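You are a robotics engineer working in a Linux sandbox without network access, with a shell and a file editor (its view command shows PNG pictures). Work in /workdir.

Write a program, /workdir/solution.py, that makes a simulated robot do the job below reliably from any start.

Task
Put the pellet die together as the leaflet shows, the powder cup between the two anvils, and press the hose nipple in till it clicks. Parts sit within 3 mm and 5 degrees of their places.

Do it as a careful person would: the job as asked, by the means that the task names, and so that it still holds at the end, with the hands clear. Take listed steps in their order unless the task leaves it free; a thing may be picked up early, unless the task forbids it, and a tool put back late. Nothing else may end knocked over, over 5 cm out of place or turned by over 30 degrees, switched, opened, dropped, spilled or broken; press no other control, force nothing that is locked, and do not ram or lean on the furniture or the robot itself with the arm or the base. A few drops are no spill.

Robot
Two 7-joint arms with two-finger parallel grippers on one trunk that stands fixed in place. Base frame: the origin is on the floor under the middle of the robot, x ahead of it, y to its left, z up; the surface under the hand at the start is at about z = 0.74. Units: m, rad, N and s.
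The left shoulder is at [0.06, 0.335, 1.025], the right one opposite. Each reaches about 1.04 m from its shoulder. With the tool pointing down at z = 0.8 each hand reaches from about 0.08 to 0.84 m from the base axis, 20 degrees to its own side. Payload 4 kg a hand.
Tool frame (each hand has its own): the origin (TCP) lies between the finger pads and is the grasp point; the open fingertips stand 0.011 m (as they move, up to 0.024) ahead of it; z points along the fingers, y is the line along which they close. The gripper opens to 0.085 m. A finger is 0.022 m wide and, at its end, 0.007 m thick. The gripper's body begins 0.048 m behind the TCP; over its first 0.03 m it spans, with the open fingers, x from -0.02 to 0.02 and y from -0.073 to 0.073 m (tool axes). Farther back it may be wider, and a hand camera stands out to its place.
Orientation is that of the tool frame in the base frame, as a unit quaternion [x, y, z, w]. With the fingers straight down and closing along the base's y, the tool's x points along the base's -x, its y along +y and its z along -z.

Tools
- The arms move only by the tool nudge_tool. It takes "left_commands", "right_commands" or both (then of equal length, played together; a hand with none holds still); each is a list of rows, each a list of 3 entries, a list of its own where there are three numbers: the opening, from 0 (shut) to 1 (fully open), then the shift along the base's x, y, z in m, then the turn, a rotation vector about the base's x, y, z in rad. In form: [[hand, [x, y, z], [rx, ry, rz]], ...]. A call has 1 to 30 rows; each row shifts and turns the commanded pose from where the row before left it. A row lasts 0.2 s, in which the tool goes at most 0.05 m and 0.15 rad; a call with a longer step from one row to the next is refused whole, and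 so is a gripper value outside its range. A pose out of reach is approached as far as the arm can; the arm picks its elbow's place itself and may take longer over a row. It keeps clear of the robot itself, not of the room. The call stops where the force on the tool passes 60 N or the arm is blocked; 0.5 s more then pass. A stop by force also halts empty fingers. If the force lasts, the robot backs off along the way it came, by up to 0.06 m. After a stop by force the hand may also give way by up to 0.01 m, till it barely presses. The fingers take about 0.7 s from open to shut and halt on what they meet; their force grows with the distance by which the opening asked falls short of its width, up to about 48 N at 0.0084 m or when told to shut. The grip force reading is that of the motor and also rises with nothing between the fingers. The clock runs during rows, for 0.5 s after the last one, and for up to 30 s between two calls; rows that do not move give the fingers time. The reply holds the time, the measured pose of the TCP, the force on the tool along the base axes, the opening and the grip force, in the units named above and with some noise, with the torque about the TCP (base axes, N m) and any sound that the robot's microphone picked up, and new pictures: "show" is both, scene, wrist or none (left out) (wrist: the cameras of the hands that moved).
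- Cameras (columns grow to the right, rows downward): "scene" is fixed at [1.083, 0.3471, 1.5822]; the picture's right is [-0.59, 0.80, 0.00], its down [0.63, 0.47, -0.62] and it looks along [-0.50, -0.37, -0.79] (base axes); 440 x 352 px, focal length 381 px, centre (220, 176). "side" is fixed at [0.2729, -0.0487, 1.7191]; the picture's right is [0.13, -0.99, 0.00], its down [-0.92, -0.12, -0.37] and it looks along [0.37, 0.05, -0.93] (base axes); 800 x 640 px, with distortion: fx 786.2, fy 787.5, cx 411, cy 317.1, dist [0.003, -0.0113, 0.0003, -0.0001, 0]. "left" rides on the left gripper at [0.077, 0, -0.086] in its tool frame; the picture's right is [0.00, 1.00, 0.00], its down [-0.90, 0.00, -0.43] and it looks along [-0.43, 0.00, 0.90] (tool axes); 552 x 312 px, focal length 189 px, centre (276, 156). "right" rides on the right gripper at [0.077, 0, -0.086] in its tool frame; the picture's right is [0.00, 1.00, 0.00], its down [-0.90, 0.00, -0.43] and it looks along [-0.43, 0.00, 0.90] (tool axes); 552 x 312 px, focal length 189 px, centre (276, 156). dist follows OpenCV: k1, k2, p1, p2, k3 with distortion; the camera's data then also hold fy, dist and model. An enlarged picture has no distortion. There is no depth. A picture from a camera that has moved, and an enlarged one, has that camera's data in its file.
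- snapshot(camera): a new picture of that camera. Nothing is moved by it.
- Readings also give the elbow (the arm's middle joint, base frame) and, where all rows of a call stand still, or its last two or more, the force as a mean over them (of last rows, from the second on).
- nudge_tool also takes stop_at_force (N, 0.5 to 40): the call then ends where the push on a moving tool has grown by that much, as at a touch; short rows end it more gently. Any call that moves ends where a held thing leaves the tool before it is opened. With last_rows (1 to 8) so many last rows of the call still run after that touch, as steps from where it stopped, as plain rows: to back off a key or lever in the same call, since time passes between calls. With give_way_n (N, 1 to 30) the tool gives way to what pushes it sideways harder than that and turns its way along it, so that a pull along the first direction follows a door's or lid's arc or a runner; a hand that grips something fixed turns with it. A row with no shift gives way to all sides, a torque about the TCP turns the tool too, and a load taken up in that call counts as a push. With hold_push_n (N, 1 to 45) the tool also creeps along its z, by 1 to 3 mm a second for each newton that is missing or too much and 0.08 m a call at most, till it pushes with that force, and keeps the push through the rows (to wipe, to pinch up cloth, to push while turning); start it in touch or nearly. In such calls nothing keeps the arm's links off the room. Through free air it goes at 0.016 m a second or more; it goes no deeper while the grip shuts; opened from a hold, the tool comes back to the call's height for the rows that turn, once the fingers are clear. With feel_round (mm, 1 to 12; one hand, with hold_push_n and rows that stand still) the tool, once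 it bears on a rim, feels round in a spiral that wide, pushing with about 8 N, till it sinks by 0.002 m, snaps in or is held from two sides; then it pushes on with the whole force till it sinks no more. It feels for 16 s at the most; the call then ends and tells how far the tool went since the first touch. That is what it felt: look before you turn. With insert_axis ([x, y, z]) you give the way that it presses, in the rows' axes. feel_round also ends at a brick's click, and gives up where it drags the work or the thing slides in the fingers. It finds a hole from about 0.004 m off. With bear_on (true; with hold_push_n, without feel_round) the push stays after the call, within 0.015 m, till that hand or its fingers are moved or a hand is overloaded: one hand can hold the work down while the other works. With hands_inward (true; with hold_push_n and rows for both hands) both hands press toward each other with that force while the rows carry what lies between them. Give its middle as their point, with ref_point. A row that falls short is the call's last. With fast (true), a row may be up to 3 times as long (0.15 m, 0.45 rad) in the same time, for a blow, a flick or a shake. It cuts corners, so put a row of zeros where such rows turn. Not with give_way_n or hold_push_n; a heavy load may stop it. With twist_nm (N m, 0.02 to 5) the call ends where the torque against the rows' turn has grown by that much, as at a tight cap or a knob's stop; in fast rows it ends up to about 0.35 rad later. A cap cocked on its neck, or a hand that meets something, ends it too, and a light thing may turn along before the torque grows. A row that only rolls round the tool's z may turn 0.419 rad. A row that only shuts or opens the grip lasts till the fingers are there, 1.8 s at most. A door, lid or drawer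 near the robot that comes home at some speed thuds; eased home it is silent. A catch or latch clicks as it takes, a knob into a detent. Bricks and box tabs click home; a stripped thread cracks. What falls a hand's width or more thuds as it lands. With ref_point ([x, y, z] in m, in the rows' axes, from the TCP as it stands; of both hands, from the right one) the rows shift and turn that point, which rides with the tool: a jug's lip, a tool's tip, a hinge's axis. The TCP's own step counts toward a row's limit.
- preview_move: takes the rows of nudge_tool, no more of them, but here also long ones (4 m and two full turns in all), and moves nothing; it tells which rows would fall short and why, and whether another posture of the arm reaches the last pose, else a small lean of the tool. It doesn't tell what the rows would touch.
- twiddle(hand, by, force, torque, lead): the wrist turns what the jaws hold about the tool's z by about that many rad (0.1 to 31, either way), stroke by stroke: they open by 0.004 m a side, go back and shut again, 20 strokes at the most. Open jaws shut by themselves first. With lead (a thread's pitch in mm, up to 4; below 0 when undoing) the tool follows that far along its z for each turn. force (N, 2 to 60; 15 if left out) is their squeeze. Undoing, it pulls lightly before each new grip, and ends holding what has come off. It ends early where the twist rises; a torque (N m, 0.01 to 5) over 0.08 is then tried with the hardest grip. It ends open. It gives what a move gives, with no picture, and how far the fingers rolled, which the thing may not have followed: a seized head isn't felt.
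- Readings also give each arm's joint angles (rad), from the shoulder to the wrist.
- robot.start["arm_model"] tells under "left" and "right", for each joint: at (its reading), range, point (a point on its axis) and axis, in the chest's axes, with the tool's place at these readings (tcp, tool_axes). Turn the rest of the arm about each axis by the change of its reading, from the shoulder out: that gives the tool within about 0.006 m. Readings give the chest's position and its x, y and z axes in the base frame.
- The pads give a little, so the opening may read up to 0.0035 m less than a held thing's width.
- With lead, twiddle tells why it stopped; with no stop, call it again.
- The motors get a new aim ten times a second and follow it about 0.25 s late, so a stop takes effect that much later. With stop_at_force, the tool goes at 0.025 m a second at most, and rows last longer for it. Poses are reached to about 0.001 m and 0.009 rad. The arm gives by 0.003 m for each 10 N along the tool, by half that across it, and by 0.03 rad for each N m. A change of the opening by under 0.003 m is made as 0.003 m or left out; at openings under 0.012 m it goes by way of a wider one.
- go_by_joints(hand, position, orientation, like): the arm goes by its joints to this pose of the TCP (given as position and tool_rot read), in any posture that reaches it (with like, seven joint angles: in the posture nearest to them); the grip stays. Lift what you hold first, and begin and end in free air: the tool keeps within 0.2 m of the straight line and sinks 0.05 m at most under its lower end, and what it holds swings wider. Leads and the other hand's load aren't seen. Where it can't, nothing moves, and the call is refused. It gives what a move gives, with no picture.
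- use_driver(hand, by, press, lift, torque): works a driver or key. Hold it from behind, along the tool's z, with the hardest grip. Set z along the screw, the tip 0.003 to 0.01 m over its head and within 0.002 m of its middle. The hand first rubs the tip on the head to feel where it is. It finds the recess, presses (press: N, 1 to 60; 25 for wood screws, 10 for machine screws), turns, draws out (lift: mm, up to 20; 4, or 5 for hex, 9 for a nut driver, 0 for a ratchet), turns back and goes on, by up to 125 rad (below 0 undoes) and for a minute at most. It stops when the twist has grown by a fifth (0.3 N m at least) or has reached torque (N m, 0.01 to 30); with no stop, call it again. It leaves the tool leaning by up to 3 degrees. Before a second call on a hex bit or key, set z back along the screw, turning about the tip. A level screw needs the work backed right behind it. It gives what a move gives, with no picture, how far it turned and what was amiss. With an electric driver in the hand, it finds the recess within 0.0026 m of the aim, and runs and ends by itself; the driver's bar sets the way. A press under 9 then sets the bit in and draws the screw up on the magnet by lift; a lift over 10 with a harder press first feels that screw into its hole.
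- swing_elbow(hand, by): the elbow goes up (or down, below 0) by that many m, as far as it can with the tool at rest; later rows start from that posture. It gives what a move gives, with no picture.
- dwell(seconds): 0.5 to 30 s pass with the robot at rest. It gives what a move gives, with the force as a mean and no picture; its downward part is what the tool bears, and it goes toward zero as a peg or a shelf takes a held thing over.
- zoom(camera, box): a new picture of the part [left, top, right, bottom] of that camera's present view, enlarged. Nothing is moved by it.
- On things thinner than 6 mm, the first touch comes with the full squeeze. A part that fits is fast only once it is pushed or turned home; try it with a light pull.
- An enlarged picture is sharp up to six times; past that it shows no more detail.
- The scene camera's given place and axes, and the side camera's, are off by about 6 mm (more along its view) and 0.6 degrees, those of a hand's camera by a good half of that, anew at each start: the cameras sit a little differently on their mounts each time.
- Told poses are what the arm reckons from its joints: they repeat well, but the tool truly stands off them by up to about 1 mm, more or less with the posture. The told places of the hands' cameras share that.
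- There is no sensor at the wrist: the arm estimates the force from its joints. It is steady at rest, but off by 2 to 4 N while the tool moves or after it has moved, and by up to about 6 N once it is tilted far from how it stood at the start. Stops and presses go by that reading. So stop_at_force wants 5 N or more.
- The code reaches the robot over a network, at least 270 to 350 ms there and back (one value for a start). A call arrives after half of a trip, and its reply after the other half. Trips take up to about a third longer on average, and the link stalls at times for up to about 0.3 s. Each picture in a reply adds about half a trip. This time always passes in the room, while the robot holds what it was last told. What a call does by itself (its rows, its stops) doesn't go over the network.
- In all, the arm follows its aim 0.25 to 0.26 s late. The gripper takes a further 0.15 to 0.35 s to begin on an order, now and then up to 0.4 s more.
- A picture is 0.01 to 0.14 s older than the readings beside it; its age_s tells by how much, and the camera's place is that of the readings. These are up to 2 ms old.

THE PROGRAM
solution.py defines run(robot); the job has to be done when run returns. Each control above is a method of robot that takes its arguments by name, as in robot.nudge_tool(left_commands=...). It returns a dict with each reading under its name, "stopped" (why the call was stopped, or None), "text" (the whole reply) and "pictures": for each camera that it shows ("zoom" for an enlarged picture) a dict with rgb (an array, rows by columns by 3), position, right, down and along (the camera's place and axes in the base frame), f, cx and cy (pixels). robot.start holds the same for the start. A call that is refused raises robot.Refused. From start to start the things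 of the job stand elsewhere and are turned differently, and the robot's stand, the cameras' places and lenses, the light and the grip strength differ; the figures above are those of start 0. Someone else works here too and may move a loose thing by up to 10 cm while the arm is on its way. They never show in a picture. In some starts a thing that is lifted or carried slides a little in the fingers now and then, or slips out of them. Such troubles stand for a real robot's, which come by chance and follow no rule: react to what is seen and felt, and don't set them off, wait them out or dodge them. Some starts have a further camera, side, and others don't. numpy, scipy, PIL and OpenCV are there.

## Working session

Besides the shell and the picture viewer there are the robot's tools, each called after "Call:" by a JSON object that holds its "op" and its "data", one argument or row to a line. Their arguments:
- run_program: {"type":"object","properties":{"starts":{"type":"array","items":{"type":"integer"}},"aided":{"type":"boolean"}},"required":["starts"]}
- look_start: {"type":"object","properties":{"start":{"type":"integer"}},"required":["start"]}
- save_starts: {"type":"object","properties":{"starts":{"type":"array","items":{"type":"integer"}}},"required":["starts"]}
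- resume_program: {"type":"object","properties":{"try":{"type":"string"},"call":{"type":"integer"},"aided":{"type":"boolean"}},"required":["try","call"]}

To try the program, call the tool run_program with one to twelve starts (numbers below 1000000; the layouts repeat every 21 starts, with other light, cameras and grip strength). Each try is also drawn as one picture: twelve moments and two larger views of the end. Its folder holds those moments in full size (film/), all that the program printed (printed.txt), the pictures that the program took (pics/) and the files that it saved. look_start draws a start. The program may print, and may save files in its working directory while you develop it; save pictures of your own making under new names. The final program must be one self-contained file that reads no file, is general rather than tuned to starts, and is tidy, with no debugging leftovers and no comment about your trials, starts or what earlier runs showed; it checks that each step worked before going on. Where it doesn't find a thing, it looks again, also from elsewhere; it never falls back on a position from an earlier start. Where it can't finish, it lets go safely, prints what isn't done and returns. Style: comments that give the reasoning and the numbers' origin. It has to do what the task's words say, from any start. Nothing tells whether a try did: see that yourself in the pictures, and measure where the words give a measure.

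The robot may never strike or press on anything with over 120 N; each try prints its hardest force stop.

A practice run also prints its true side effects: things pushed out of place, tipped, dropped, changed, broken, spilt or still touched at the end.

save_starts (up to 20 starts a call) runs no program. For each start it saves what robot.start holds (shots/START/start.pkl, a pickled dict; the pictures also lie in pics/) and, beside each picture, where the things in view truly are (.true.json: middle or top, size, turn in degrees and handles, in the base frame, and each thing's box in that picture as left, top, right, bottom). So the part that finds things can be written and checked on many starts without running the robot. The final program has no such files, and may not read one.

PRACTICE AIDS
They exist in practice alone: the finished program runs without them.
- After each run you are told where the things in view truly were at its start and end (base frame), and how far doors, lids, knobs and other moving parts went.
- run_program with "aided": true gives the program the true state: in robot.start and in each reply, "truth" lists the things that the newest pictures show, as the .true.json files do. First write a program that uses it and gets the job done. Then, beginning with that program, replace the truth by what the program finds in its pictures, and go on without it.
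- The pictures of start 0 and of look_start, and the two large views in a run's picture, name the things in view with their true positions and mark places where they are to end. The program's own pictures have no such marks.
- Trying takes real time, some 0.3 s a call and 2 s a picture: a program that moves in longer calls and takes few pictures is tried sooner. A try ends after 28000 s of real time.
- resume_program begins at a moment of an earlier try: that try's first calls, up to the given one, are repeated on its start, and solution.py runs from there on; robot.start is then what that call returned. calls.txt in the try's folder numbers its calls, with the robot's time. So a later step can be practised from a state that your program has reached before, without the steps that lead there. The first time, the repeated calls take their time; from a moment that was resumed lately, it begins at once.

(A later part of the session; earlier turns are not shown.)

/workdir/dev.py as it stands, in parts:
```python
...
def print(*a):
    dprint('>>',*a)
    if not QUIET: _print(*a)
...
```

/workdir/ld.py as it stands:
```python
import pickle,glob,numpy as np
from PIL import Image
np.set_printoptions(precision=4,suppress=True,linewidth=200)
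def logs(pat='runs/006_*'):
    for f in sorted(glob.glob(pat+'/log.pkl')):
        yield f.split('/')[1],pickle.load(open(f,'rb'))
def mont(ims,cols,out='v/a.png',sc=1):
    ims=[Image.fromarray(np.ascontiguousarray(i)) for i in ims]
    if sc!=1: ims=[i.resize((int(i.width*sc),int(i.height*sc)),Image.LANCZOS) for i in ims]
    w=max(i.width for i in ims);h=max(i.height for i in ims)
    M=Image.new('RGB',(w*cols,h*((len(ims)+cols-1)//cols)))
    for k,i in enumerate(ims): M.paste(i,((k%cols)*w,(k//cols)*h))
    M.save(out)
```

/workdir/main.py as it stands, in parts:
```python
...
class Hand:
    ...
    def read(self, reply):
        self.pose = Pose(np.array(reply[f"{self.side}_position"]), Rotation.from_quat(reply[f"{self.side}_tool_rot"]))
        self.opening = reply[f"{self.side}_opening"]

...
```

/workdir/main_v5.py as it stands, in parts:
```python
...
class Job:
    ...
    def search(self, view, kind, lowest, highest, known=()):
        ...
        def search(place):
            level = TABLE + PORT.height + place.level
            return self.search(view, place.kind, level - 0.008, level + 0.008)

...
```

Call:
{"op": "run_program", "data": {
  "starts": [97,98,99,100,101,102,103,104,105,106,107,108],
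  "aided": true
}}

```text
start 97: the program ran to its end; ended at 558 s after 333 calls; force stops 0; side effects: none; picture: runs/033_start97/film.png
truly, at the start (base frame, m): die base middle [0.663, 0.069, 0.758], turned -97.0 degrees; base seal middle [0.642, 0.319, 0.756], turned -86.0 degrees; die sleeve middle [0.784, 0.153, 0.769], turned -110.0 degrees; sealing collar middle [0.684, 0.218, 0.745], turned 48.0 degrees; die anvil middle [0.669, -0.097, 0.753], turned 14.0 degrees; die anvil middle [0.715, -0.185, 0.753], turned -90.0 degrees; garnet powder cup middle [0.648, -0.185, 0.752], turned -90.0 degrees; die plunger middle [0.61, -0.036, 0.765], turned -1.0 degrees; hose nipple middle [0.715, -0.11, 0.77], turned -90.0 degrees; anvil board middle [0.71, -0.15, 0.75], turned -90.0 degrees; sleeve board middle [0.692, 0.354, 0.747], turned -86.0 degrees
truly, at the end (base frame, m): die base middle [0.663, 0.069, 0.758], turned -97.0 degrees; base seal middle [0.663, 0.069, 0.764], turned -127.0 degrees; die sleeve middle [0.663, 0.069, 0.796], turned -119.0 degrees; sealing collar middle [0.663, 0.069, 0.83], turned 26.0 degrees; die anvil middle [0.663, 0.069, 0.809], turned 29.0 degrees; die anvil middle [0.663, 0.069, 0.783], turned -73.0 degrees; garnet powder cup middle [0.662, 0.069, 0.796], turned -77.0 degrees; die plunger middle [0.663, 0.069, 0.841], turned 23.0 degrees; hose nipple middle [0.657, 0.02, 0.773], turned -78.0 degrees; sleeve board middle [0.691, 0.353, 0.747], turned -86.0 degrees; anvil board middle [0.71, -0.15, 0.75], turned -90.0 degrees
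Trying again: the die anvil is no longer where it was.
  lies [('anvil', [0.641, -0.108, 0.753], 0), ('anvil', [0.715, -0.185, 0.753], 0)]
Trying again: the die plunger has slipped out of the fingers.
  lies [('plunger', [0.617, -0.11, 0.762], 90)]

start 98: the program ran to its end; ended at 372 s after 232 calls; force stops 0; side effects: none; picture: runs/033_start98/film.png
truly, at the start (base frame, m): die base middle [0.669, -0.036, 0.758], turned -105.0 degrees; base seal middle [0.658, 0.158, 0.756], turned -90.0 degrees; die sleeve middle [0.712, 0.285, 0.772], turned 113.0 degrees; sealing collar middle [0.548, 0.186, 0.745], turned 136.0 degrees; die anvil middle [0.655, -0.258, 0.753], turned -90.0 degrees; die anvil middle [0.715, -0.335, 0.753], turned -90.0 degrees; garnet powder cup middle [0.65, -0.352, 0.752], turned 134.0 degrees; die plunger middle [0.784, -0.159, 0.765], turned -27.0 degrees; hose nipple middle [0.715, -0.26, 0.77], turned -90.0 degrees; anvil board middle [0.71, -0.3, 0.75], turned -90.0 degrees; sleeve board middle [0.71, 0.19, 0.747], turned -90.0 degrees
truly, at the end (base frame, m): die base middle [0.669, -0.036, 0.758], turned -105.0 degrees; base seal middle [0.669, -0.036, 0.764], turned -116.0 degrees; die sleeve middle [0.669, -0.036, 0.796], turned 87.0 degrees; sealing collar middle [0.669, -0.035, 0.83], turned 122.0 degrees; die anvil middle [0.669, -0.036, 0.783], turned -69.0 degrees; die anvil middle [0.669, -0.036, 0.809], turned -9.0 degrees; garnet powder cup middle [0.669, -0.036, 0.796], turned 163.0 degrees; die plunger middle [0.669, -0.036, 0.841], turned -12.0 degrees; hose nipple middle [0.656, -0.085, 0.773], turned -74.0 degrees; anvil board middle [0.71, -0.3, 0.75], turned -90.0 degrees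; sleeve board middle [0.71, 0.19, 0.747], turned -90.0 degrees
Trying again: the die anvil has slipped out of the fingers.
  lies [('anvil', [0.669, -0.036, 0.783], 0), ('anvil', [0.712, -0.333, 0.753], 0)]

start 99: the program ran to its end; ended at 368 s after 228 calls; force stops 0; side effects: none; picture: runs/033_start99/film.png
truly, at the start (base frame, m): die base middle [0.707, 0.111, 0.758], turned -128.0 degrees; base seal middle [0.67, 0.299, 0.756], turned -82.0 degrees; die sleeve middle [0.5, 0.261, 0.769], turned 112.0 degrees; sealing collar middle [0.801, 0.391, 0.751], turned 122.0 degrees; die anvil middle [0.655, -0.108, 0.753], turned -90.0 degrees; die anvil middle [0.715, -0.185, 0.753], turned -90.0 degrees; garnet powder cup middle [0.666, -0.178, 0.752], turned -108.0 degrees; die plunger middle [0.687, -0.277, 0.765], turned 172.0 degrees; hose nipple middle [0.715, -0.11, 0.77], turned -90.0 degrees; sleeve board middle [0.717, 0.337, 0.747], turned -82.0 degrees; anvil board middle [0.71, -0.15, 0.75], turned -90.0 degrees
truly, at the end (base frame, m): die base middle [0.707, 0.111, 0.758], turned -128.0 degrees; base seal middle [0.706, 0.111, 0.764], turned -121.0 degrees; die sleeve middle [0.707, 0.111, 0.796], turned 104.0 degrees; sealing collar middle [0.707, 0.112, 0.83], turned 90.0 degrees; die anvil middle [0.707, 0.112, 0.783], turned -76.0 degrees; die anvil middle [0.707, 0.112, 0.809], turned -75.0 degrees; garnet powder cup middle [0.706, 0.111, 0.796], turned -94.0 degrees; die plunger middle [0.707, 0.112, 0.841], turned -159.0 degrees; hose nipple middle [0.676, 0.072, 0.773], turned -73.0 degrees; sleeve board middle [0.716, 0.333, 0.747], turned -82.0 degrees; anvil board middle [0.71, -0.15, 0.75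], turned -90.0 degrees

start 100: the program ran to its end; ended at 413 s after 247 calls; force stops 0; side effects: none; picture: runs/033_start100/film.png
truly, at the start (base frame, m): die base middle [0.7, 0.084, 0.758], turned -92.0 degrees; base seal middle [0.662, 0.308, 0.756], turned -88.0 degrees; die sleeve middle [0.597, 0.207, 0.769], turned -17.0 degrees; sealing collar middle [0.577, 0.478, 0.745], turned -74.0 degrees; die anvil middle [0.651, -0.105, 0.753], turned -96.0 degrees; die anvil middle [0.703, -0.188, 0.753], turned -96.0 degrees; garnet powder cup middle [0.636, -0.181, 0.752], turned -96.0 degrees; die plunger middle [0.797, -0.024, 0.765], turned 0.0 degrees; hose nipple middle [0.711, -0.114, 0.77], turned -96.0 degrees
truly, at the end (base frame, m): die base middle [0.7, 0.084, 0.758], turned -92.0 degrees; base seal middle [0.701, 0.084, 0.764], turned -123.0 degrees; die sleeve middle [0.7, 0.084, 0.796], turned -27.0 degrees; sealing collar middle [0.7, 0.085, 0.83], turned -111.0 degrees; die anvil middle [0.7, 0.085, 0.783], turned -76.0 degrees; die anvil middle [0.701, 0.084, 0.809], turned -76.0 degrees; garnet powder cup middle [0.7, 0.085, 0.796], turned -74.0 degrees; die plunger middle [0.7, 0.085, 0.841], turned 11.0 degrees; hose nipple middle [0.699, 0.034, 0.773], turned -84.0 degrees; sleeve board middle [0.712, 0.34, 0.747], turned -88.0 degrees; anvil board middle [0.702, -0.153, 0.75], turned -96.0 degrees
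Trying again: the sealing collar is no longer where it was.
  lies [('collar', [0.503, 0.414, 0.745], 0)]

start 101: the program ran to its end; ended at 372 s after 229 calls; force stops 0; side effects: none; picture: runs/033_start101/film.png
truly, at the start (base frame, m): die base middle [0.684, 0.068, 0.758], turned -92.0 degrees; base seal middle [0.653, 0.325, 0.756], turned -71.0 degrees; die sleeve middle [0.549, 0.187, 0.769], turned -159.0 degrees; sealing collar middle [0.692, 0.194, 0.745], turned -95.0 degrees; die anvil middle [0.655, -0.108, 0.753], turned -90.0 degrees; die anvil middle [0.715, -0.185, 0.753], turned -90.0 degrees; garnet powder cup middle [0.648, -0.185, 0.752], turned -90.0 degrees; die plunger middle [0.796, -0.008, 0.765], turned -123.0 degrees; hose nipple middle [0.715, -0.11, 0.77], turned -90.0 degrees; anvil board middle [0.71, -0.15, 0.75], turned -90.0 degrees; sleeve board middle [0.692, 0.373, 0.747], turned -71.0 degrees
truly, at the end (base frame, m): die base middle [0.684, 0.068, 0.758], turned -92.0 degrees; base seal middle [0.685, 0.067, 0.764], turned -67.0 degrees; die sleeve middle [0.684, 0.068, 0.796], turned -166.0 degrees; sealing collar middle [0.685, 0.067, 0.83], turned -98.0 degrees; die anvil middle [0.684, 0.067, 0.783], turned -78.0 degrees; die anvil middle [0.684, 0.067, 0.809], turned -73.0 degrees; garnet powder cup middle [0.684, 0.067, 0.796], turned -71.0 degrees; die plunger middle [0.684, 0.067, 0.841], turned -116.0 degrees; hose nipple middle [0.682, 0.018, 0.773], turned -78.0 degrees; sleeve board middle [0.689, 0.371, 0.747], turned -71.0 degrees; anvil board middle [0.71, -0.15, 0.75], turned -90.0 degrees
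Trying again: the base seal has slipped out of the fingers.
  lies [('seal', [0.649, 0.325, 0.756], 0)]

start 102: the program ran to its end; ended at 712 s after 419 calls; force stops 0; side effects: none; picture: runs/033_start102/film.png
truly, at the start (base frame, m): die base middle [0.683, 0.065, 0.758], turned -100.0 degrees; base seal middle [0.641, 0.3, 0.756], turned -91.0 degrees; die sleeve middle [0.681, 0.204, 0.769], turned -89.0 degrees; sealing collar middle [0.725, 0.493, 0.745], turned -60.0 degrees; die anvil middle [0.655, -0.108, 0.753], turned -90.0 degrees; die anvil middle [0.715, -0.185, 0.753], turned -90.0 degrees; garnet powder cup middle [0.636, -0.197, 0.752], turned 77.0 degrees; die plunger middle [0.856, -0.239, 0.765], turned -36.0 degrees; hose nipple middle [0.715, -0.11, 0.77], turned -90.0 degrees; sleeve board middle [0.694, 0.331, 0.747], turned -91.0 degrees; anvil board middle [0.71, -0.15, 0.75], turned -90.0 degrees
truly, at the end (base frame, m): die base middle [0.683, 0.065, 0.758], turned -100.0 degrees; base seal middle [0.684, 0.065, 0.764], turned -157.0 degrees; die sleeve middle [0.683, 0.065, 0.796], turned -98.0 degrees; sealing collar middle [0.684, 0.065, 0.83], turned -97.0 degrees; die anvil middle [0.683, 0.065, 0.783], turned -78.0 degrees; die anvil middle [0.684, 0.065, 0.809], turned -85.0 degrees; garnet powder cup middle [0.683, 0.065, 0.796], turned 97.0 degrees; die plunger middle [0.683, 0.065, 0.841], turned -10.0 degrees; hose nipple middle [0.675, 0.015, 0.773], turned 160.0 degrees; sleeve board middle [0.693, 0.33, 0.747], turned -91.0 degrees; anvil board middle [0.708, -0.147, 0.75], turned -91.0 degrees
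Trying again: the hose nipple has slipped out of the fingers.
Trying again: the hose nipple has slipped out of the fingers.
  lies [('nipple', [0.607, -0.059, 0.748], 90)]
Trying again: the hose nipple is no longer where it was.
  lies [('nipple', [0.607, -0.059, 0.748], 90)]
Trying again: the base seal has slipped out of the fingers.
  lies [('seal', [0.634, 0.228, 0.742], 0)]
Trying again: the die sleeve has slipped out of the fingers.
  lies [('sleeve', [0.69, 0.211, 0.769], 0)]
Trying again: the die anvil has slipped out of the fingers.
  lies [('anvil', [0.683, 0.065, 0.783], 0), ('anvil', [0.697, -0.127, 0.753], 180)]

start 103: the program ran to its end; ended at 546 s after 304 calls; force stops 0; side effects: none; picture: runs/033_start103/film.png
truly, at the start (base frame, m): die base middle [0.686, -0.006, 0.758], turned -97.0 degrees; base seal middle [0.656, 0.221, 0.756], turned -72.0 degrees; die sleeve middle [0.554, 0.025, 0.769], turned -112.0 degrees; sealing collar middle [0.705, 0.122, 0.745], turned 89.0 degrees; die anvil middle [0.616, -0.208, 0.753], turned 53.0 degrees; die anvil middle [0.696, -0.287, 0.753], turned -81.0 degrees; garnet powder cup middle [0.631, -0.285, 0.752], turned 41.0 degrees; die plunger middle [0.78, -0.009, 0.765], turned 158.0 degrees; hose nipple middle [0.685, -0.213, 0.77], turned -81.0 degrees; sleeve board middle [0.695, 0.267, 0.747], turned -72.0 degrees; anvil board middle [0.686, -0.253, 0.75], turned -81.0 degrees
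truly, at the end (base frame, m): die base middle [0.686, -0.006, 0.758], turned -97.0 degrees; base seal middle [0.686, -0.006, 0.764], turned -104.0 degrees; die sleeve middle [0.686, -0.006, 0.796], turned -109.0 degrees; sealing collar middle [0.686, -0.006, 0.83], turned 78.0 degrees; die anvil middle [0.685, -0.006, 0.809], turned -11.0 degrees; die anvil middle [0.686, -0.005, 0.783], turned -64.0 degrees; garnet powder cup middle [0.685, -0.006, 0.796], turned 64.0 degrees; die plunger middle [0.686, -0.006, 0.841], turned 160.0 degrees; hose nipple middle [0.68, -0.056, 0.773], turned -66.0 degrees; sleeve board middle [0.694, 0.266, 0.747], turned -72.0 degrees; anvil board middle [0.686, -0.253, 0.75], turned -81.0 degrees
Trying again: the die anvil has slipped out of the fingers.
  lies [('anvil', [0.643, -0.115, 0.756], 90), ('anvil', [0.686, -0.005, 0.783], 0)]

start 104: the program ran to its end; ended at 4453 s after 2058 calls; force stops 0; side effects: none; picture: runs/033_start104/film.png
truly, at the start (base frame, m): die base middle [0.687, 0.108, 0.758], turned -86.0 degrees; base seal middle [0.653, 0.327, 0.756], turned -89.0 degrees; die sleeve middle [0.629, 0.43, 0.775], turned -65.0 degrees; sealing collar middle [0.623, 0.224, 0.745], turned 81.0 degrees; die anvil middle [0.661, -0.115, 0.753], turned -85.0 degrees; die anvil middle [0.727, -0.187, 0.753], turned -85.0 degrees; garnet powder cup middle [0.66, -0.192, 0.752], turned -85.0 degrees; die plunger middle [0.581, 0.082, 0.765], turned -127.0 degrees; hose nipple middle [0.721, -0.112, 0.77], turned -85.0 degrees; anvil board middle [0.719, -0.152, 0.75], turned -85.0 degrees
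truly, at the end (base frame, m): die base middle [0.687, 0.108, 0.758], turned -86.0 degrees; base seal middle [0.687, 0.108, 0.764], turned -70.0 degrees; die sleeve middle [0.687, 0.108, 0.796], turned -95.0 degrees; sealing collar middle [0.623, 0.224, 0.745], turned 81.0 degrees; die anvil middle [0.688, 0.108, 0.783], turned -69.0 degrees; die anvil middle [0.687, 0.108, 0.797], turned -62.0 degrees; garnet powder cup middle [0.66, -0.192, 0.752], turned -85.0 degrees; die plunger middle [0.581, 0.082, 0.765], turned -127.0 degrees; hose nipple middle [0.69, 0.058, 0.773], turned -73.0 degrees; sleeve board middle [0.704, 0.36, 0.747], turned -89.0 degrees; anvil board middle [0.719, -0.152, 0.75], turned -85.0 degrees
  lies [('anvil', [0.687, 0.108, 0.826], 20), ('anvil', [0.727, -0.187, 0.753], 0)]
Trying again: the die anvil is not to be seen.
  lies [('anvil', [0.687, 0.108, 0.826], 14), ('anvil', [0.727, -0.187, 0.753], 0)]
Trying again: the die anvil is not to be seen.
  lies [('anvil', [0.687, 0.108, 0.826], 14), ('anvil', [0.727, -0.187, 0.753], 0)]
Trying again: the die anvil is not to be seen.
  lies [('anvil', [0.687, 0.108, 0.826], 14), ('anvil', [0.727, -0.187, 0.753], 0)]
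Trying again: the die anvil is not to be seen.
  lies [('anvil', [0.687, 0.108, 0.826], 14), ('anvil', [0.727, -0.187, 0.753], 0)]
Trying again: the die anvil is not to be seen.
  lies [('anvil', [0.687, 0.108, 0.826], 14), ('anvil', [0.727, -0.187, 0.753], 0)]
Trying again: the die anvil is not to be seen.
  lies [('anvil', [0.687, 0.108, 0.826], 14), ('anvil', [0.727, -0.187, 0.753], 0)]
Trying again: the die anvil is not to be seen.
  lies [('anvil', [0.687, 0.108, 0.826], 14), ('anvil', [0.727, -0.187, 0.753], 0)]
Trying again: the die anvil is not to be seen.
  lies [('anvil', [0.687, 0.108, 0.826], 14), ('anvil', [0.727, -0.187, 0.753], 0)]
  lies [('anvil', [0.688, 0.108, 0.783], 0), ('anvil', [0.687, 0.108, 0.797], 0)]
Trying again: the die anvil is not to be seen.
  lies [('anvil', [0.688, 0.108, 0.783], 0), ('anvil', [0.687, 0.108, 0.797], 0)]
Trying again: the die anvil is not to be seen.
  lies [('anvil', [0.688, 0.108, 0.783], 0), ('anvil', [0.687, 0.108, 0.797], 0)]
Trying again: the die anvil is not to be seen.
  lies [('anvil', [0.688, 0.108, 0.783], 0), ('anvil', [0.687, 0.108, 0.797], 0)]
Trying again: the die anvil is not to be seen.
Not finished: the die anvil could not be fitted. Still to be fitted: die anvil, powder cup, die anvil, die plunger, sealing collar.

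start 105: the program ran to its end; ended at 340 s after 224 calls; force stops 0; side effects: none; picture: runs/033_start105/film.png
truly, at the start (base frame, m): die base middle [0.648, 0.042, 0.758], turned -94.0 degrees; base seal middle [0.662, 0.28, 0.756], turned -77.0 degrees; die sleeve middle [0.543, 0.169, 0.769], turned 107.0 degrees; sealing collar middle [0.633, 0.341, 0.751], turned -68.0 degrees; die anvil middle [0.655, -0.158, 0.753], turned -90.0 degrees; die anvil middle [0.715, -0.235, 0.753], turned -90.0 degrees; garnet powder cup middle [0.648, -0.235, 0.752], turned -90.0 degrees; die plunger middle [0.888, -0.215, 0.765], turned 54.0 degrees; hose nipple middle [0.715, -0.16, 0.77], turned -90.0 degrees; sleeve board middle [0.706, 0.323, 0.747], turned -77.0 degrees; anvil board middle [0.71, -0.2, 0.75], turned -90.0 degrees
truly, at the end (base frame, m): die base middle [0.648, 0.042, 0.758], turned -94.0 degrees; base seal middle [0.649, 0.042, 0.764], turned -110.0 degrees; die sleeve middle [0.648, 0.042, 0.796], turned 98.0 degrees; sealing collar middle [0.648, 0.043, 0.83], turned -96.0 degrees; die anvil middle [0.649, 0.042, 0.783], turned -73.0 degrees; die anvil middle [0.648, 0.043, 0.809], turned -76.0 degrees; garnet powder cup middle [0.648, 0.042, 0.796], turned -63.0 degrees; die plunger middle [0.648, 0.043, 0.841], turned 79.0 degrees; hose nipple middle [0.644, -0.008, 0.773], turned -77.0 degrees; sleeve board middle [0.706, 0.323, 0.747], turned -77.0 degrees; anvil board middle [0.71, -0.2, 0.75], turned -90.0 degrees
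Trying again: the die anvil is no longer where it was.
  lies [('anvil', [0.649, 0.042, 0.783], 0), ('anvil', [0.76, -0.172, 0.753], 0)]

start 106: the program ran to its end; ended at 626 s after 369 calls; force stops 0; side effects: none; picture: runs/033_start106/film.png
truly, at the start (base frame, m): die base middle [0.71, -0.08, 0.758], turned -101.0 degrees; base seal middle [0.7, 0.171, 0.756], turned -77.0 degrees; die sleeve middle [0.827, 0.033, 0.769], turned -129.0 degrees; sealing collar middle [0.771, 0.322, 0.745], turned -11.0 degrees; die anvil middle [0.684, -0.262, 0.753], turned -87.0 degrees; die anvil middle [0.748, -0.336, 0.753], turned -87.0 degrees; garnet powder cup middle [0.681, -0.34, 0.752], turned -87.0 degrees; die plunger middle [0.831, -0.132, 0.765], turned -79.0 degrees; hose nipple middle [0.744, -0.261, 0.77], turned -87.0 degrees; anvil board middle [0.741, -0.301, 0.75], turned -87.0 degrees; sleeve board middle [0.744, 0.214, 0.747], turned -77.0 degrees
truly, at the end (base frame, m): die base middle [0.71, -0.08, 0.758], turned -101.0 degrees; base seal middle [0.711, -0.08, 0.764], turned -106.0 degrees; die sleeve middle [0.711, -0.08, 0.796], turned -140.0 degrees; sealing collar middle [0.711, -0.08, 0.83], turned -47.0 degrees; die anvil middle [0.711, -0.08, 0.783], turned -62.0 degrees; die anvil middle [0.711, -0.08, 0.809], turned -32.0 degrees; garnet powder cup middle [0.71, -0.08, 0.796], turned -70.0 degrees; die plunger middle [0.711, -0.08, 0.841], turned -72.0 degrees; hose nipple middle [0.701, -0.129, 0.773], turned -76.0 degrees; anvil board middle [0.743, -0.301, 0.75], turned -87.0 degrees; sleeve board middle [0.741, 0.211, 0.747], turned -77.0 degrees
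Trying again: the die anvil has slipped out of the fingers.
  lies [('anvil', [0.711, -0.08, 0.783], 0), ('anvil', [0.595, -0.266, 0.747], 180)]
Trying again: the die anvil has slipped out of the fingers.
  lies [('anvil', [0.711, -0.08, 0.783], 0), ('anvil', [0.58, -0.25, 0.747], 180)]
Trying again: the die anvil has slipped out of the fingers.
  lies [('anvil', [0.711, -0.08, 0.783], 0), ('anvil', [0.58, -0.25, 0.747], 180)]
Trying again: the sealing collar is no longer where it was.
  lies [('collar', [0.808, 0.363, 0.745], 0)]
Trying again: the sealing collar has slipped out of the fingers.
  lies [('collar', [0.805, 0.362, 0.745], 0)]
Trying again: the sealing collar has slipped out of the fingers.
  lies [('collar', [0.743, 0.171, 0.751], 0)]

start 107: the program ran to its end; ended at 383 s after 242 calls; force stops 0; side effects: none; picture: runs/033_start107/film.png
truly, at the start (base frame, m): die base middle [0.727, 0.058, 0.758], turned -81.0 degrees; base seal middle [0.709, 0.309, 0.756], turned -93.0 degrees; die sleeve middle [0.691, 0.189, 0.769], turned 179.0 degrees; sealing collar middle [0.618, 0.22, 0.745], turned -90.0 degrees; die anvil middle [0.727, -0.101, 0.753], turned 60.0 degrees; die anvil middle [0.77, -0.188, 0.753], turned -91.0 degrees; garnet powder cup middle [0.703, -0.187, 0.752], turned -91.0 degrees; die plunger middle [0.556, -0.034, 0.765], turned -121.0 degrees; hose nipple middle [0.771, -0.113, 0.77], turned -91.0 degrees; sleeve board middle [0.763, 0.338, 0.747], turned -93.0 degrees
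truly, at the end (base frame, m): die base middle [0.727, 0.058, 0.758], turned -81.0 degrees; base seal middle [0.727, 0.058, 0.764], turned -77.0 degrees; die sleeve middle [0.727, 0.059, 0.796], turned -140.0 degrees; sealing collar middle [0.728, 0.059, 0.83], turned -100.0 degrees; die anvil middle [0.727, 0.059, 0.783], turned 64.0 degrees; die anvil middle [0.727, 0.059, 0.809], turned -77.0 degrees; garnet powder cup middle [0.727, 0.059, 0.796], turned -78.0 degrees; die plunger middle [0.727, 0.059, 0.841], turned -107.0 degrees; hose nipple middle [0.735, 0.009, 0.773], turned -80.0 degrees; sleeve board middle [0.763, 0.338, 0.747], turned -93.0 degrees; anvil board middle [0.765, -0.153, 0.75], turned -91.0 degrees
Trying again: the die sleeve has slipped out of the fingers.
  lies [('sleeve', [0.694, 0.196, 0.769], 0)]

start 108: the program ran to its end; ended at 314 s after 209 calls; force stops 0; side effects: none; picture: runs/033_start108/film.png
truly, at the start (base frame, m): die base middle [0.713, 0.034, 0.758], turned -67.0 degrees; base seal middle [0.652, 0.225, 0.756], turned -84.0 degrees; die sleeve middle [0.619, 0.434, 0.769], turned 176.0 degrees; sealing collar middle [0.793, 0.237, 0.751], turned -135.0 degrees; die anvil middle [0.655, -0.158, 0.753], turned -90.0 degrees; die anvil middle [0.715, -0.235, 0.753], turned -90.0 degrees; garnet powder cup middle [0.66, -0.226, 0.752], turned -54.0 degrees; die plunger middle [0.593, -0.032, 0.765], turned 129.0 degrees; hose nipple middle [0.715, -0.16, 0.77], turned -90.0 degrees; sleeve board middle [0.701, 0.262, 0.747], turned -84.0 degrees; anvil board middle [0.71, -0.2, 0.75], turned -90.0 degrees
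truly, at the end (base frame, m): die base middle [0.713, 0.034, 0.758], turned -67.0 degrees; base seal middle [0.713, 0.034, 0.764], turned -111.0 degrees; die sleeve middle [0.713, 0.034, 0.796], turned 142.0 degrees; sealing collar middle [0.712, 0.033, 0.83], turned -154.0 degrees; die anvil middle [0.713, 0.034, 0.783], turned -81.0 degrees; die anvil middle [0.712, 0.034, 0.809], turned -68.0 degrees; garnet powder cup middle [0.712, 0.034, 0.796], turned -36.0 degrees; die plunger middle [0.712, 0.034, 0.841], turned 138.0 degrees; hose nipple middle [0.732, -0.012, 0.773], turned -79.0 degrees; sleeve board middle [0.7, 0.261, 0.747], turned -84.0 degrees; anvil board middle [0.71, -0.2, 0.75], turned -90.0 degrees
```

```bash
cd /workdir && ./lg 033_start104 | awk '/PLAN die anvil/{p=1} p' | grep -v "search\|examine\|ANY" | head -60 | cut -c1-190; ./lg 033_start104 | grep -n "PLAN\|SQUARE\|inspect" | tail -32 | cut -c1-170
```

```text
PLAN die anvil left [-37.  16.]  
#124 t194.4 l n8 ask44.0  [0.6241 -0.0873 0.8624] F [1.0 0.4 -0.2] o 0.044 g 0.0 
#125 MEAS aim_at anvil ok sup 1.00 top [ 0.6606 -0.1147  0.7593] d [1.  2.2 0.5] lean 1.7 err [-0.5  0.5 -0.7] tt 0
#126 t197.1 l n6 ask44.0  [0.6594 -0.1147 0.7928] F [0.8 -0.5 -0.6] o 0.044 g 0.2 
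#127 MEAS aim_at anvil ok sup 0.80 top [ 0.6605 -0.115   0.7591] d [-0.1 -0.3 -0.1] lean 0.7 err [-0.6  0.  -0.9] tt 0
#128 t199.8 l n6 ask44.0 {'saf': 8} [0.6593 -0.1148 0.7778] F [1.1 -0.2 -0.9] o 0.044 g 0.1 
#129 t201.9 l n1 ask26.0  [0.6597 -0.1144 0.7785] F [1.3 -0.2 -0.2] o 0.0319 g 23.6 
#130 t203.3 l n3 ask26.0  [0.6593 -0.1147 0.7997] F [0.9 0.4 -1.0] o 0.0319 g 23.5 
#131 MEAS check_hold anvil ok sup 0.94 top [ 0.6605 -0.1151  0.7808] d [-0.6  0.5 -0. ] lean 0.3 err [-0.6 -0.1 -0.2] tt 0
#132 t207.1 l n12 ask26.0  [0.64 0.1268 0.8807] F [0.8 0.1 -1.1] o 0.0319 g 23.6 
#133 MEAS check_hold anvil ok sup 0.60 top [0.6421 0.1272 0.8613] d [-0.1  0.1 -0.3] lean 0.5 err [ 0.   0.3 -1.7] tt 0
#134 MEAS insert sleeve ok sup 0.98 top [0.6875 0.1084 0.8244] d [ 0.7  0.3 -0.5] lean 0.1 err [ 0.4  0.3 -0.6] tt 0
#135 t210.1 l n3 ask26.0  [0.6882 0.1083 0.8616] F [0.6 -0.4 -0.7] o 0.0319 g 23.9 
#136 MEAS check_hold anvil ok sup 0.72 top [0.6892 0.1088 0.8427] d [0.  0.  0.1] lean 0.1 err [ 0.2 -0.2 -0.3] tt 0
#137 t212.1 l n1 ask26.0  [0.6871 0.108 0.8626] F [0.7 -0.4 -1.0] o 0.0319 g 23.9 
PEEK 137 [('anvil' [0.688 0.108 0.837] 0)]
#138 t214.1 l n6 ask26.0 {'saf': 7} [0.6868 0.1081 0.8546] F [-0.8 -0.5 -0.3] o 0.0319 g 23.7 stopped in row 6 (left hand): FORCE
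#139 t215.7 l n4 ask26.0 {'saf': 7} [0.687 0.108 0.8546] F [0.0 -0.6 0.1] o 0.0319 g 23.5 stopped in row 4 (left hand): FORCE
PEEK 139 [('anvil' [0.688 0.108 0.829] 4)]
#140 t217.2 l n1 ask40.0  [0.687 0.108 0.8547] F [0.8 -0.7 -0.1] o 0.0409 g 0.0 
PEEK 140 [('anvil' [0.687 0.108 0.826] 20)]
#141 t218.8 l n4 ask40.0  [0.6872 0.1089 0.8871] F [1.0 -0.4 -0.5] o 0.0409 g 0.0 
#142 t220.1 l n2 ask50.0  [0.6451 0.1271 0.8799] F [1.0 0.4 0.4] o 0.0501 g 0.0 
#143 MEAS inspect anvil NO sup 0.18 top [0.6905 0.1042 0.796 ] d [ 3.  -4.2  6.6] lean 14.0 err [  4.4  -5.2 -36.8] tt 20
PEEK 143 [('anvil' [0.687 0.108 0.826] 20)]
#144 MEAS inspect base NO sup 0.13 top [0.6935 0.1113 0.7773] d [6.1 2.9 1.9] lean 0.0 err [6.5 3.3 1.3] tt 0
#145 t222.5 l n1 ask50.0  [0.6453 0.1259 0.8928] F [0.9 -0.5 -0.8] o 0.0496 g 0.0 
#146 MEAS inspect anvil ok sup 0.68 top [0.6873 0.1081 0.8416] d [-0.1 -0.3  9.2] lean 3.5 err [0.5 0.5 8.6] tt 20
#147 t228.6 l n8 ask85.0  [0.5955 0.2502 1.0605] F [0.6 0.9 -0.4] o 0.0848 g 0.1 
#151 t234.0 l n6 ask85.0  [0.56 0.4005 0.9799] F [0.9 -0.6 0.1] o 0.0848 g 0.0 
#152 t236.4 r n8 ask85.0  [0.5952 -0.1996 1.0598] F [-0.7 -0.4 -1.1] o 0.0851 g 0.0 
#155 t240.8 r n8 ask85.0  [0.5599 -0.4004 0.9787] F [0.1 0.5 1.0] o 0.0851 g 0.1 
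#156 t243.1 l n7 ask85.0  [0.5082 0.22 1.0336] F [1.1 -0.3 -0.5] o 0.0848 g 0.1 
#159 t247.2 l n7 ask85.0  [0.5601 0.4005 0.9809] F [1.5 0.1 -0.7] o 0.0848 g 0.1 
#160 t249.4 r n7 ask85.0  [0.508 -0.2199 1.033] F [0.2 -0.5 0.1] o 0.0851 g 0.0 
#163 t253.5 r n7 ask85.0  [0.5601 -0.3999 0.98] F [-1.5 0.4 -0.1] o 0.0851 g 0.0 
#164 t255.6 l n6 ask85.0  [0.5965 0.25 1.0605] F [0.8 0.9 -2.4] o 0.0848 g 0.0 
#181 t297.2 l n6 ask85.0  [0.5598 0.4006 0.9798] F [1.3 -0.7 -1.0] o 0.0848 g 0.1 
#182 t299.7 r n8 ask85.0  [0.5958 -0.1997 1.0595] F [-0.5 -0.6 -0.5] o 0.0851 g 0.1 
#193 t326.6 r n8 ask85.0  [0.5603 -0.399 0.9795] F [0.1 1.2 0.0] o 0.0851 g 0.1 
#194 t328.8 l n7 ask85.0  [0.5082 0.2204 1.0336] F [1.8 -0.4 -1.6] o 0.0848 g 0.0 
#205 t359.8 l n7 ask85.0  [0.5605 0.4005 0.9804] F [0.4 -0.5 -1.1] o 0.0848 g 0.0 
#206 t362.0 r n7 ask85.0  [0.5076 -0.22 1.034] F [0.5 -0.4 0.0] o 0.0851 g 0.1 
#211 t374.4 r n7 ask85.0  [0.5601 -0.4001 0.9797] F [1.2 0.3 1.2] o 0.0851 g 0.1 
#212 t377.8 l n13 ask85.0  [0.5955 0.0505 1.0601] F [1.4 0.8 -0.5] o 0.0848 g 0.1 
#231 t422.6 l n13 ask85.0  [0.5953 0.4198 1.0596] F [1.4 -0.1 -0.5] o 0.0848 g 0.1 
#244 t453.9 l n3 ask85.0  [0.5599 0.4 0.9803] F [1.4 0.6 -0.3] o 0.0848 g 0.1 
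#245 t455.3 r n3 ask85.0  [0.5957 -0.3797 1.0598] F [-0.2 -0.4 -0.5] o 0.0851 g 0.1 
#254 t478.6 r n13 ask85.0  [0.5089 -0.0199 1.033] F [0.6 -1.1 -0.6] o 0.0851 g 0.1 
#265 t510.9 r n13 ask85.0  [0.5607 -0.3993 0.98] F [-0.4 -0.8 1.6] o 0.0851 g 0.1 
#266 t512.3 l n3 ask85.0  [0.5082 0.4199 1.0339] F [2.1 -0.2 -0.8] o 0.0848 g 0.0 
#274 t533.3 l n3 ask85.0  [0.5597 0.3999 0.9801] F [0.4 0.2 0.4] o 0.0848 g 0.0 
#275 t534.9 r n3 ask85.0  [0.5085 -0.42 1.034] F [0.5 -0.4 -0.5] o 0.0851 g 0.1 
>>   lies [('anvil' [0.687 0.108 0.826] 20) ('anvil' [0.727 -0.187 0.753] 0)]
>> Trying again: the die anvil is not to be seen.
#282 t554.5 r n19 ask50.0  [0.649 0.0805 0.8701] F [-1.3 -0.2 0.3] o 0.0504 g 0.0 
#283 MEAS inspect anvil NO sup 0.20 top [0.6916 0.1056 0.7948] d [ 4.2 -2.8  5.4] lean 15.6 err [  6.4  -3.1 -37.9] tt 20
PEEK 283 [('anvil' [0.687 0.108 0.826] 20)]
#284 MEAS inspect base NO sup 0.14 top [0.69   0.1136 0.7723] d [ 2.5  5.2 -3.1] lean 0.0 err [ 3.   5.6 -3.7] tt 0
#285 t557.0 r n1 ask50.0  [0.6485 0.0797 0.884] F [-0.8 -0.5 -0.8] o 0.0504 g 0.1 
457:#456 MEAS inspect anvil ok sup 0.68 top [0.6851 0.1087 0.8333] d [-2.4  0.3  0.9] lean 8.0 err [-1.3 -0.1  0.4] tt 14
588:#599 MEAS inspect anvil NO sup 0.15 top [0.6937 0.107  0.796 ] d [ 6.3 -1.4  6.6] lean 14.9 err [  5.1  -0.3 -36.8] tt 14
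590:#600 MEAS inspect base NO sup 0.15 top [0.6921 0.1059 0.7773] d [ 4.6 -2.5  2. ] lean 0.0 err [ 5.1 -2.1  1.3] tt 0
592:#602 MEAS inspect anvil ok sup 0.69 top [0.6849 0.1087 0.8335] d [-2.6  0.3  1.1] lean 7.9 err [-1.5 -0.1  0.5] tt 14
727:#749 MEAS inspect anvil NO sup 0.16 top [0.6907 0.1119 0.7955] d [3.2 3.5 6.1] lean 9.9 err [  2.9   3.  -37.4] tt 14
729:#750 MEAS inspect base NO sup 0.13 top [0.6928 0.1058 0.7703] d [ 5.3 -2.5 -5.1] lean 0.0 err [ 5.8 -2.2 -5.7] tt 0
731:#752 MEAS inspect anvil ok sup 0.66 top [0.685  0.1085 0.8333] d [-2.5  0.1  0.9] lean 7.4 err [-1.4 -0.2  0.3] tt 14
870:#903 MEAS inspect anvil NO sup 0.15 top [0.6931 0.1069 0.7951] d [ 5.6 -1.5  5.7] lean 0.4 err [  6.   -1.1 -37.9] tt 14
872:#904 MEAS inspect base NO sup 0.14 top [0.692  0.1057 0.7776] d [ 4.5 -2.6  2.2] lean 0.0 err [ 5.  -2.3  1.6] tt 0
874:#906 MEAS inspect anvil ok sup 0.68 top [0.6852 0.1086 0.8331] d [-2.3  0.2  0.7] lean 8.1 err [-1.4 -0.3  0.2] tt 14
1009:#1053 MEAS inspect anvil NO sup 0.15 top [0.6939 0.1069 0.7911] d [ 6.5 -1.5  1.7] lean 10.4 err [  5.7  -1.2 -41.8] tt 14
1011:#1054 MEAS inspect base NO sup 0.15 top [0.6925 0.1059 0.7708] d [ 5.  -2.4 -4.6] lean 0.0 err [ 5.5 -2.1 -5.2] tt 0
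1013:#1056 MEAS inspect anvil ok sup 0.67 top [0.6851 0.1086 0.8336] d [-2.3  0.2  1.2] lean 7.0 err [-1.3 -0.   0.7] tt 14
1156:#1211 MEAS inspect anvil NO sup 0.15 top [0.6937 0.1068 0.7968] d [ 6.2 -1.6  7.4] lean 16.9 err [  4.6  -1.1 -35.9] tt 14
1158:#1212 MEAS inspect base NO sup 0.14 top [0.6886 0.1146 0.7785] d [1.2 6.2 3.1] lean 0.0 err [1.6 6.6 2.5] tt 0
1160:#1214 MEAS inspect anvil ok sup 0.67 top [0.6854 0.1081 0.8409] d [-2.1 -0.2  8.5] lean 12.0 err [-0.8 -1.1  8.1] tt 14
1298:#1364 MEAS inspect anvil NO sup 0.15 top [0.6904 0.1123 0.7963] d [3.  3.9 6.9] lean 17.5 err [  2.2   2.6 -36.4] tt 14
1300:#1365 MEAS inspect base NO sup 0.14 top [0.6925 0.1059 0.7714] d [ 5.  -2.4 -4. ] lean 0.0 err [ 5.5 -2.1 -4.6] tt 0
1302:#1367 MEAS inspect anvil ok sup 0.68 top [0.6851 0.1085 0.8331] d [-2.4  0.1  0.7] lean 7.3 err [-1.4 -0.3  0.1] tt 14
1367:PLAN die anvil right [12. 16.]  
1388:#1455 MEAS inspect anvil NO sup 0.50 top [0.6864 0.1066 0.7935] d [-0.1 -0.1  3.6] lean 0.5 err [ -0.7  -1.4 -10.5] tt 0
1390:#1456 MEAS inspect base NO sup 0.15 top [0.6848 0.1092 0.7742] d [-1.8  2.4 -1.7] lean 0.0 err [-2.2  1.2 -1.8] tt 0
1392:#1458 MEAS inspect anvil NO sup 0.46 top [0.6869 0.1064 0.8429] d [ 0.4 -0.4 10. ] lean 9.3 err [-1. -1. 39.] tt 0
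1526:#1604 MEAS inspect anvil NO sup 0.50 top [0.6862 0.1064 0.7934] d [-0.4 -0.4  3.5] lean 0.5 err [ -0.8  -1.6 -10.6] tt 0
1528:#1605 MEAS inspect base NO sup 0.14 top [0.6856 0.1088 0.7813] d [-1.   2.1  5.4] lean 0.1 err [-1.4  0.8  5.3] tt 0
1530:#1607 MEAS inspect anvil NO sup 0.48 top [0.6871 0.1067 0.8425] d [ 0.5 -0.1  9.6] lean 9.3 err [-1.  -1.  38.6] tt 0
1665:#1754 MEAS inspect anvil NO sup 0.46 top [0.6853 0.1063 0.799 ] d [-1.3 -0.4  9.1] lean 12.0 err [-0.9 -0.5 -4.9] tt 0
1667:#1755 MEAS inspect base NO sup 0.14 top [0.6839 0.1091 0.7732] d [-2.6  2.4 -2.7] lean 0.1 err [-3.1  1.1 -2.8] tt 0
1669:#1757 MEAS inspect anvil NO sup 0.46 top [0.687  0.1062 0.8426] d [ 0.5 -0.6  9.7] lean 9.6 err [-0.9 -1.1 38.7] tt 0
1808:#1908 MEAS inspect anvil NO sup 0.50 top [0.6862 0.1064 0.7936] d [-0.3 -0.4  3.7] lean 0.4 err [ -0.8  -1.6 -10.4] tt 0
1810:#1909 MEAS inspect base NO sup 0.13 top [0.6841 0.1083 0.7809] d [-2.4  1.5  5. ] lean 0.1 err [-2.9  0.3  4.9] tt 0
1812:#1911 MEAS inspect anvil NO sup 0.48 top [0.6866 0.1065 0.8359] d [ 0.1 -0.3  3. ] lean 11.6 err [ 0.9 -1.9 32.1] tt 0
```

```bash
cd /workdir && python3 show.py 033_start104:136,143,146,456,1455,1458 && python3 - <<'EOF'
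import glob,re,collections,numpy as np
R=collections.defaultdict(list)
for f in sorted(glob.glob('runs/02[3-8]*/log.txt')+glob.glob('runs/033*/log.txt')):
    L=open(f).read().split('\n')
    for i,l in enumerate(L):
        if 'MEAS insert sleeve ok' not in l: continue
        seg=[]
        for m in L[i+1:i+16]:
            seg.append(m)
            if sum('PEEK' in s for s in seg)==3 or '>>' in m: break
        P=[s for s in seg if 'PEEK' in s]
        if len(P)<3: continue
        kind=re.search(r"\('(\w+)'",P[0]); 
        if not kind or kind[1]=='plunger': continue
        def zt(p):
            a=[(float(z),int(t)) for z,t in re.findall(r", ([\d.]+)\], (\d+)\)",p)]
            return max(a) if a else None
        n=sum('stop_at_force' in s for s in seg); fr=sum('feel_round' in s for s in seg)
        R[kind[1]].append((zt(P[1]),zt(P[2]),n,fr,f[5:17]))
for k,l in R.items():
    print(k,len(l),collections.Counter((x[0][0] if x[0] else None,x[2],x[3]) for x in l).most_common())
    print('   odd',[x for x in l if x[0] and (x[0][1]>2 and x[0][1]<170 or x[3] or x[2]>1 or x[1] and x[1][0]>0.815)])
EOF
```

```text
anvil 87 [((0.825, 1, 0), 42), ((0.826, 1, 0), 27), ((0.824, 1, 0), 10), ((0.826, 2, 1), 2), ((0.827, 1, 0), 2), ((0.826, 2, 0), 2), ((0.829, 2, 0), 1), ((0.823, 1, 0), 1)]
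   odd [((0.826, 6), (0.783, 0), 2, 1, '023_start80/'), ((0.826, 0), (0.809, 0), 2, 0, '026_start0/l'), ((0.826, 3), (0.783, 0), 2, 1, '033_start100'), ((0.826, 2), (0.809, 0), 2, 0, '033_start101'), ((0.829, 4), (0.826, 20), 2, 0, '033_start104')]
cup 41 [((0.825, 1, 0), 26), ((0.824, 1, 0), 12), ((0.826, 1, 0), 1), ((0.822, 1, 0), 1), ((0.826, 2, 1), 1)]
   odd [((0.825, 11), (0.796, 0), 1, 0, '023_start77/'), ((0.826, 5), (0.796, 0), 2, 1, '033_start101')]
```

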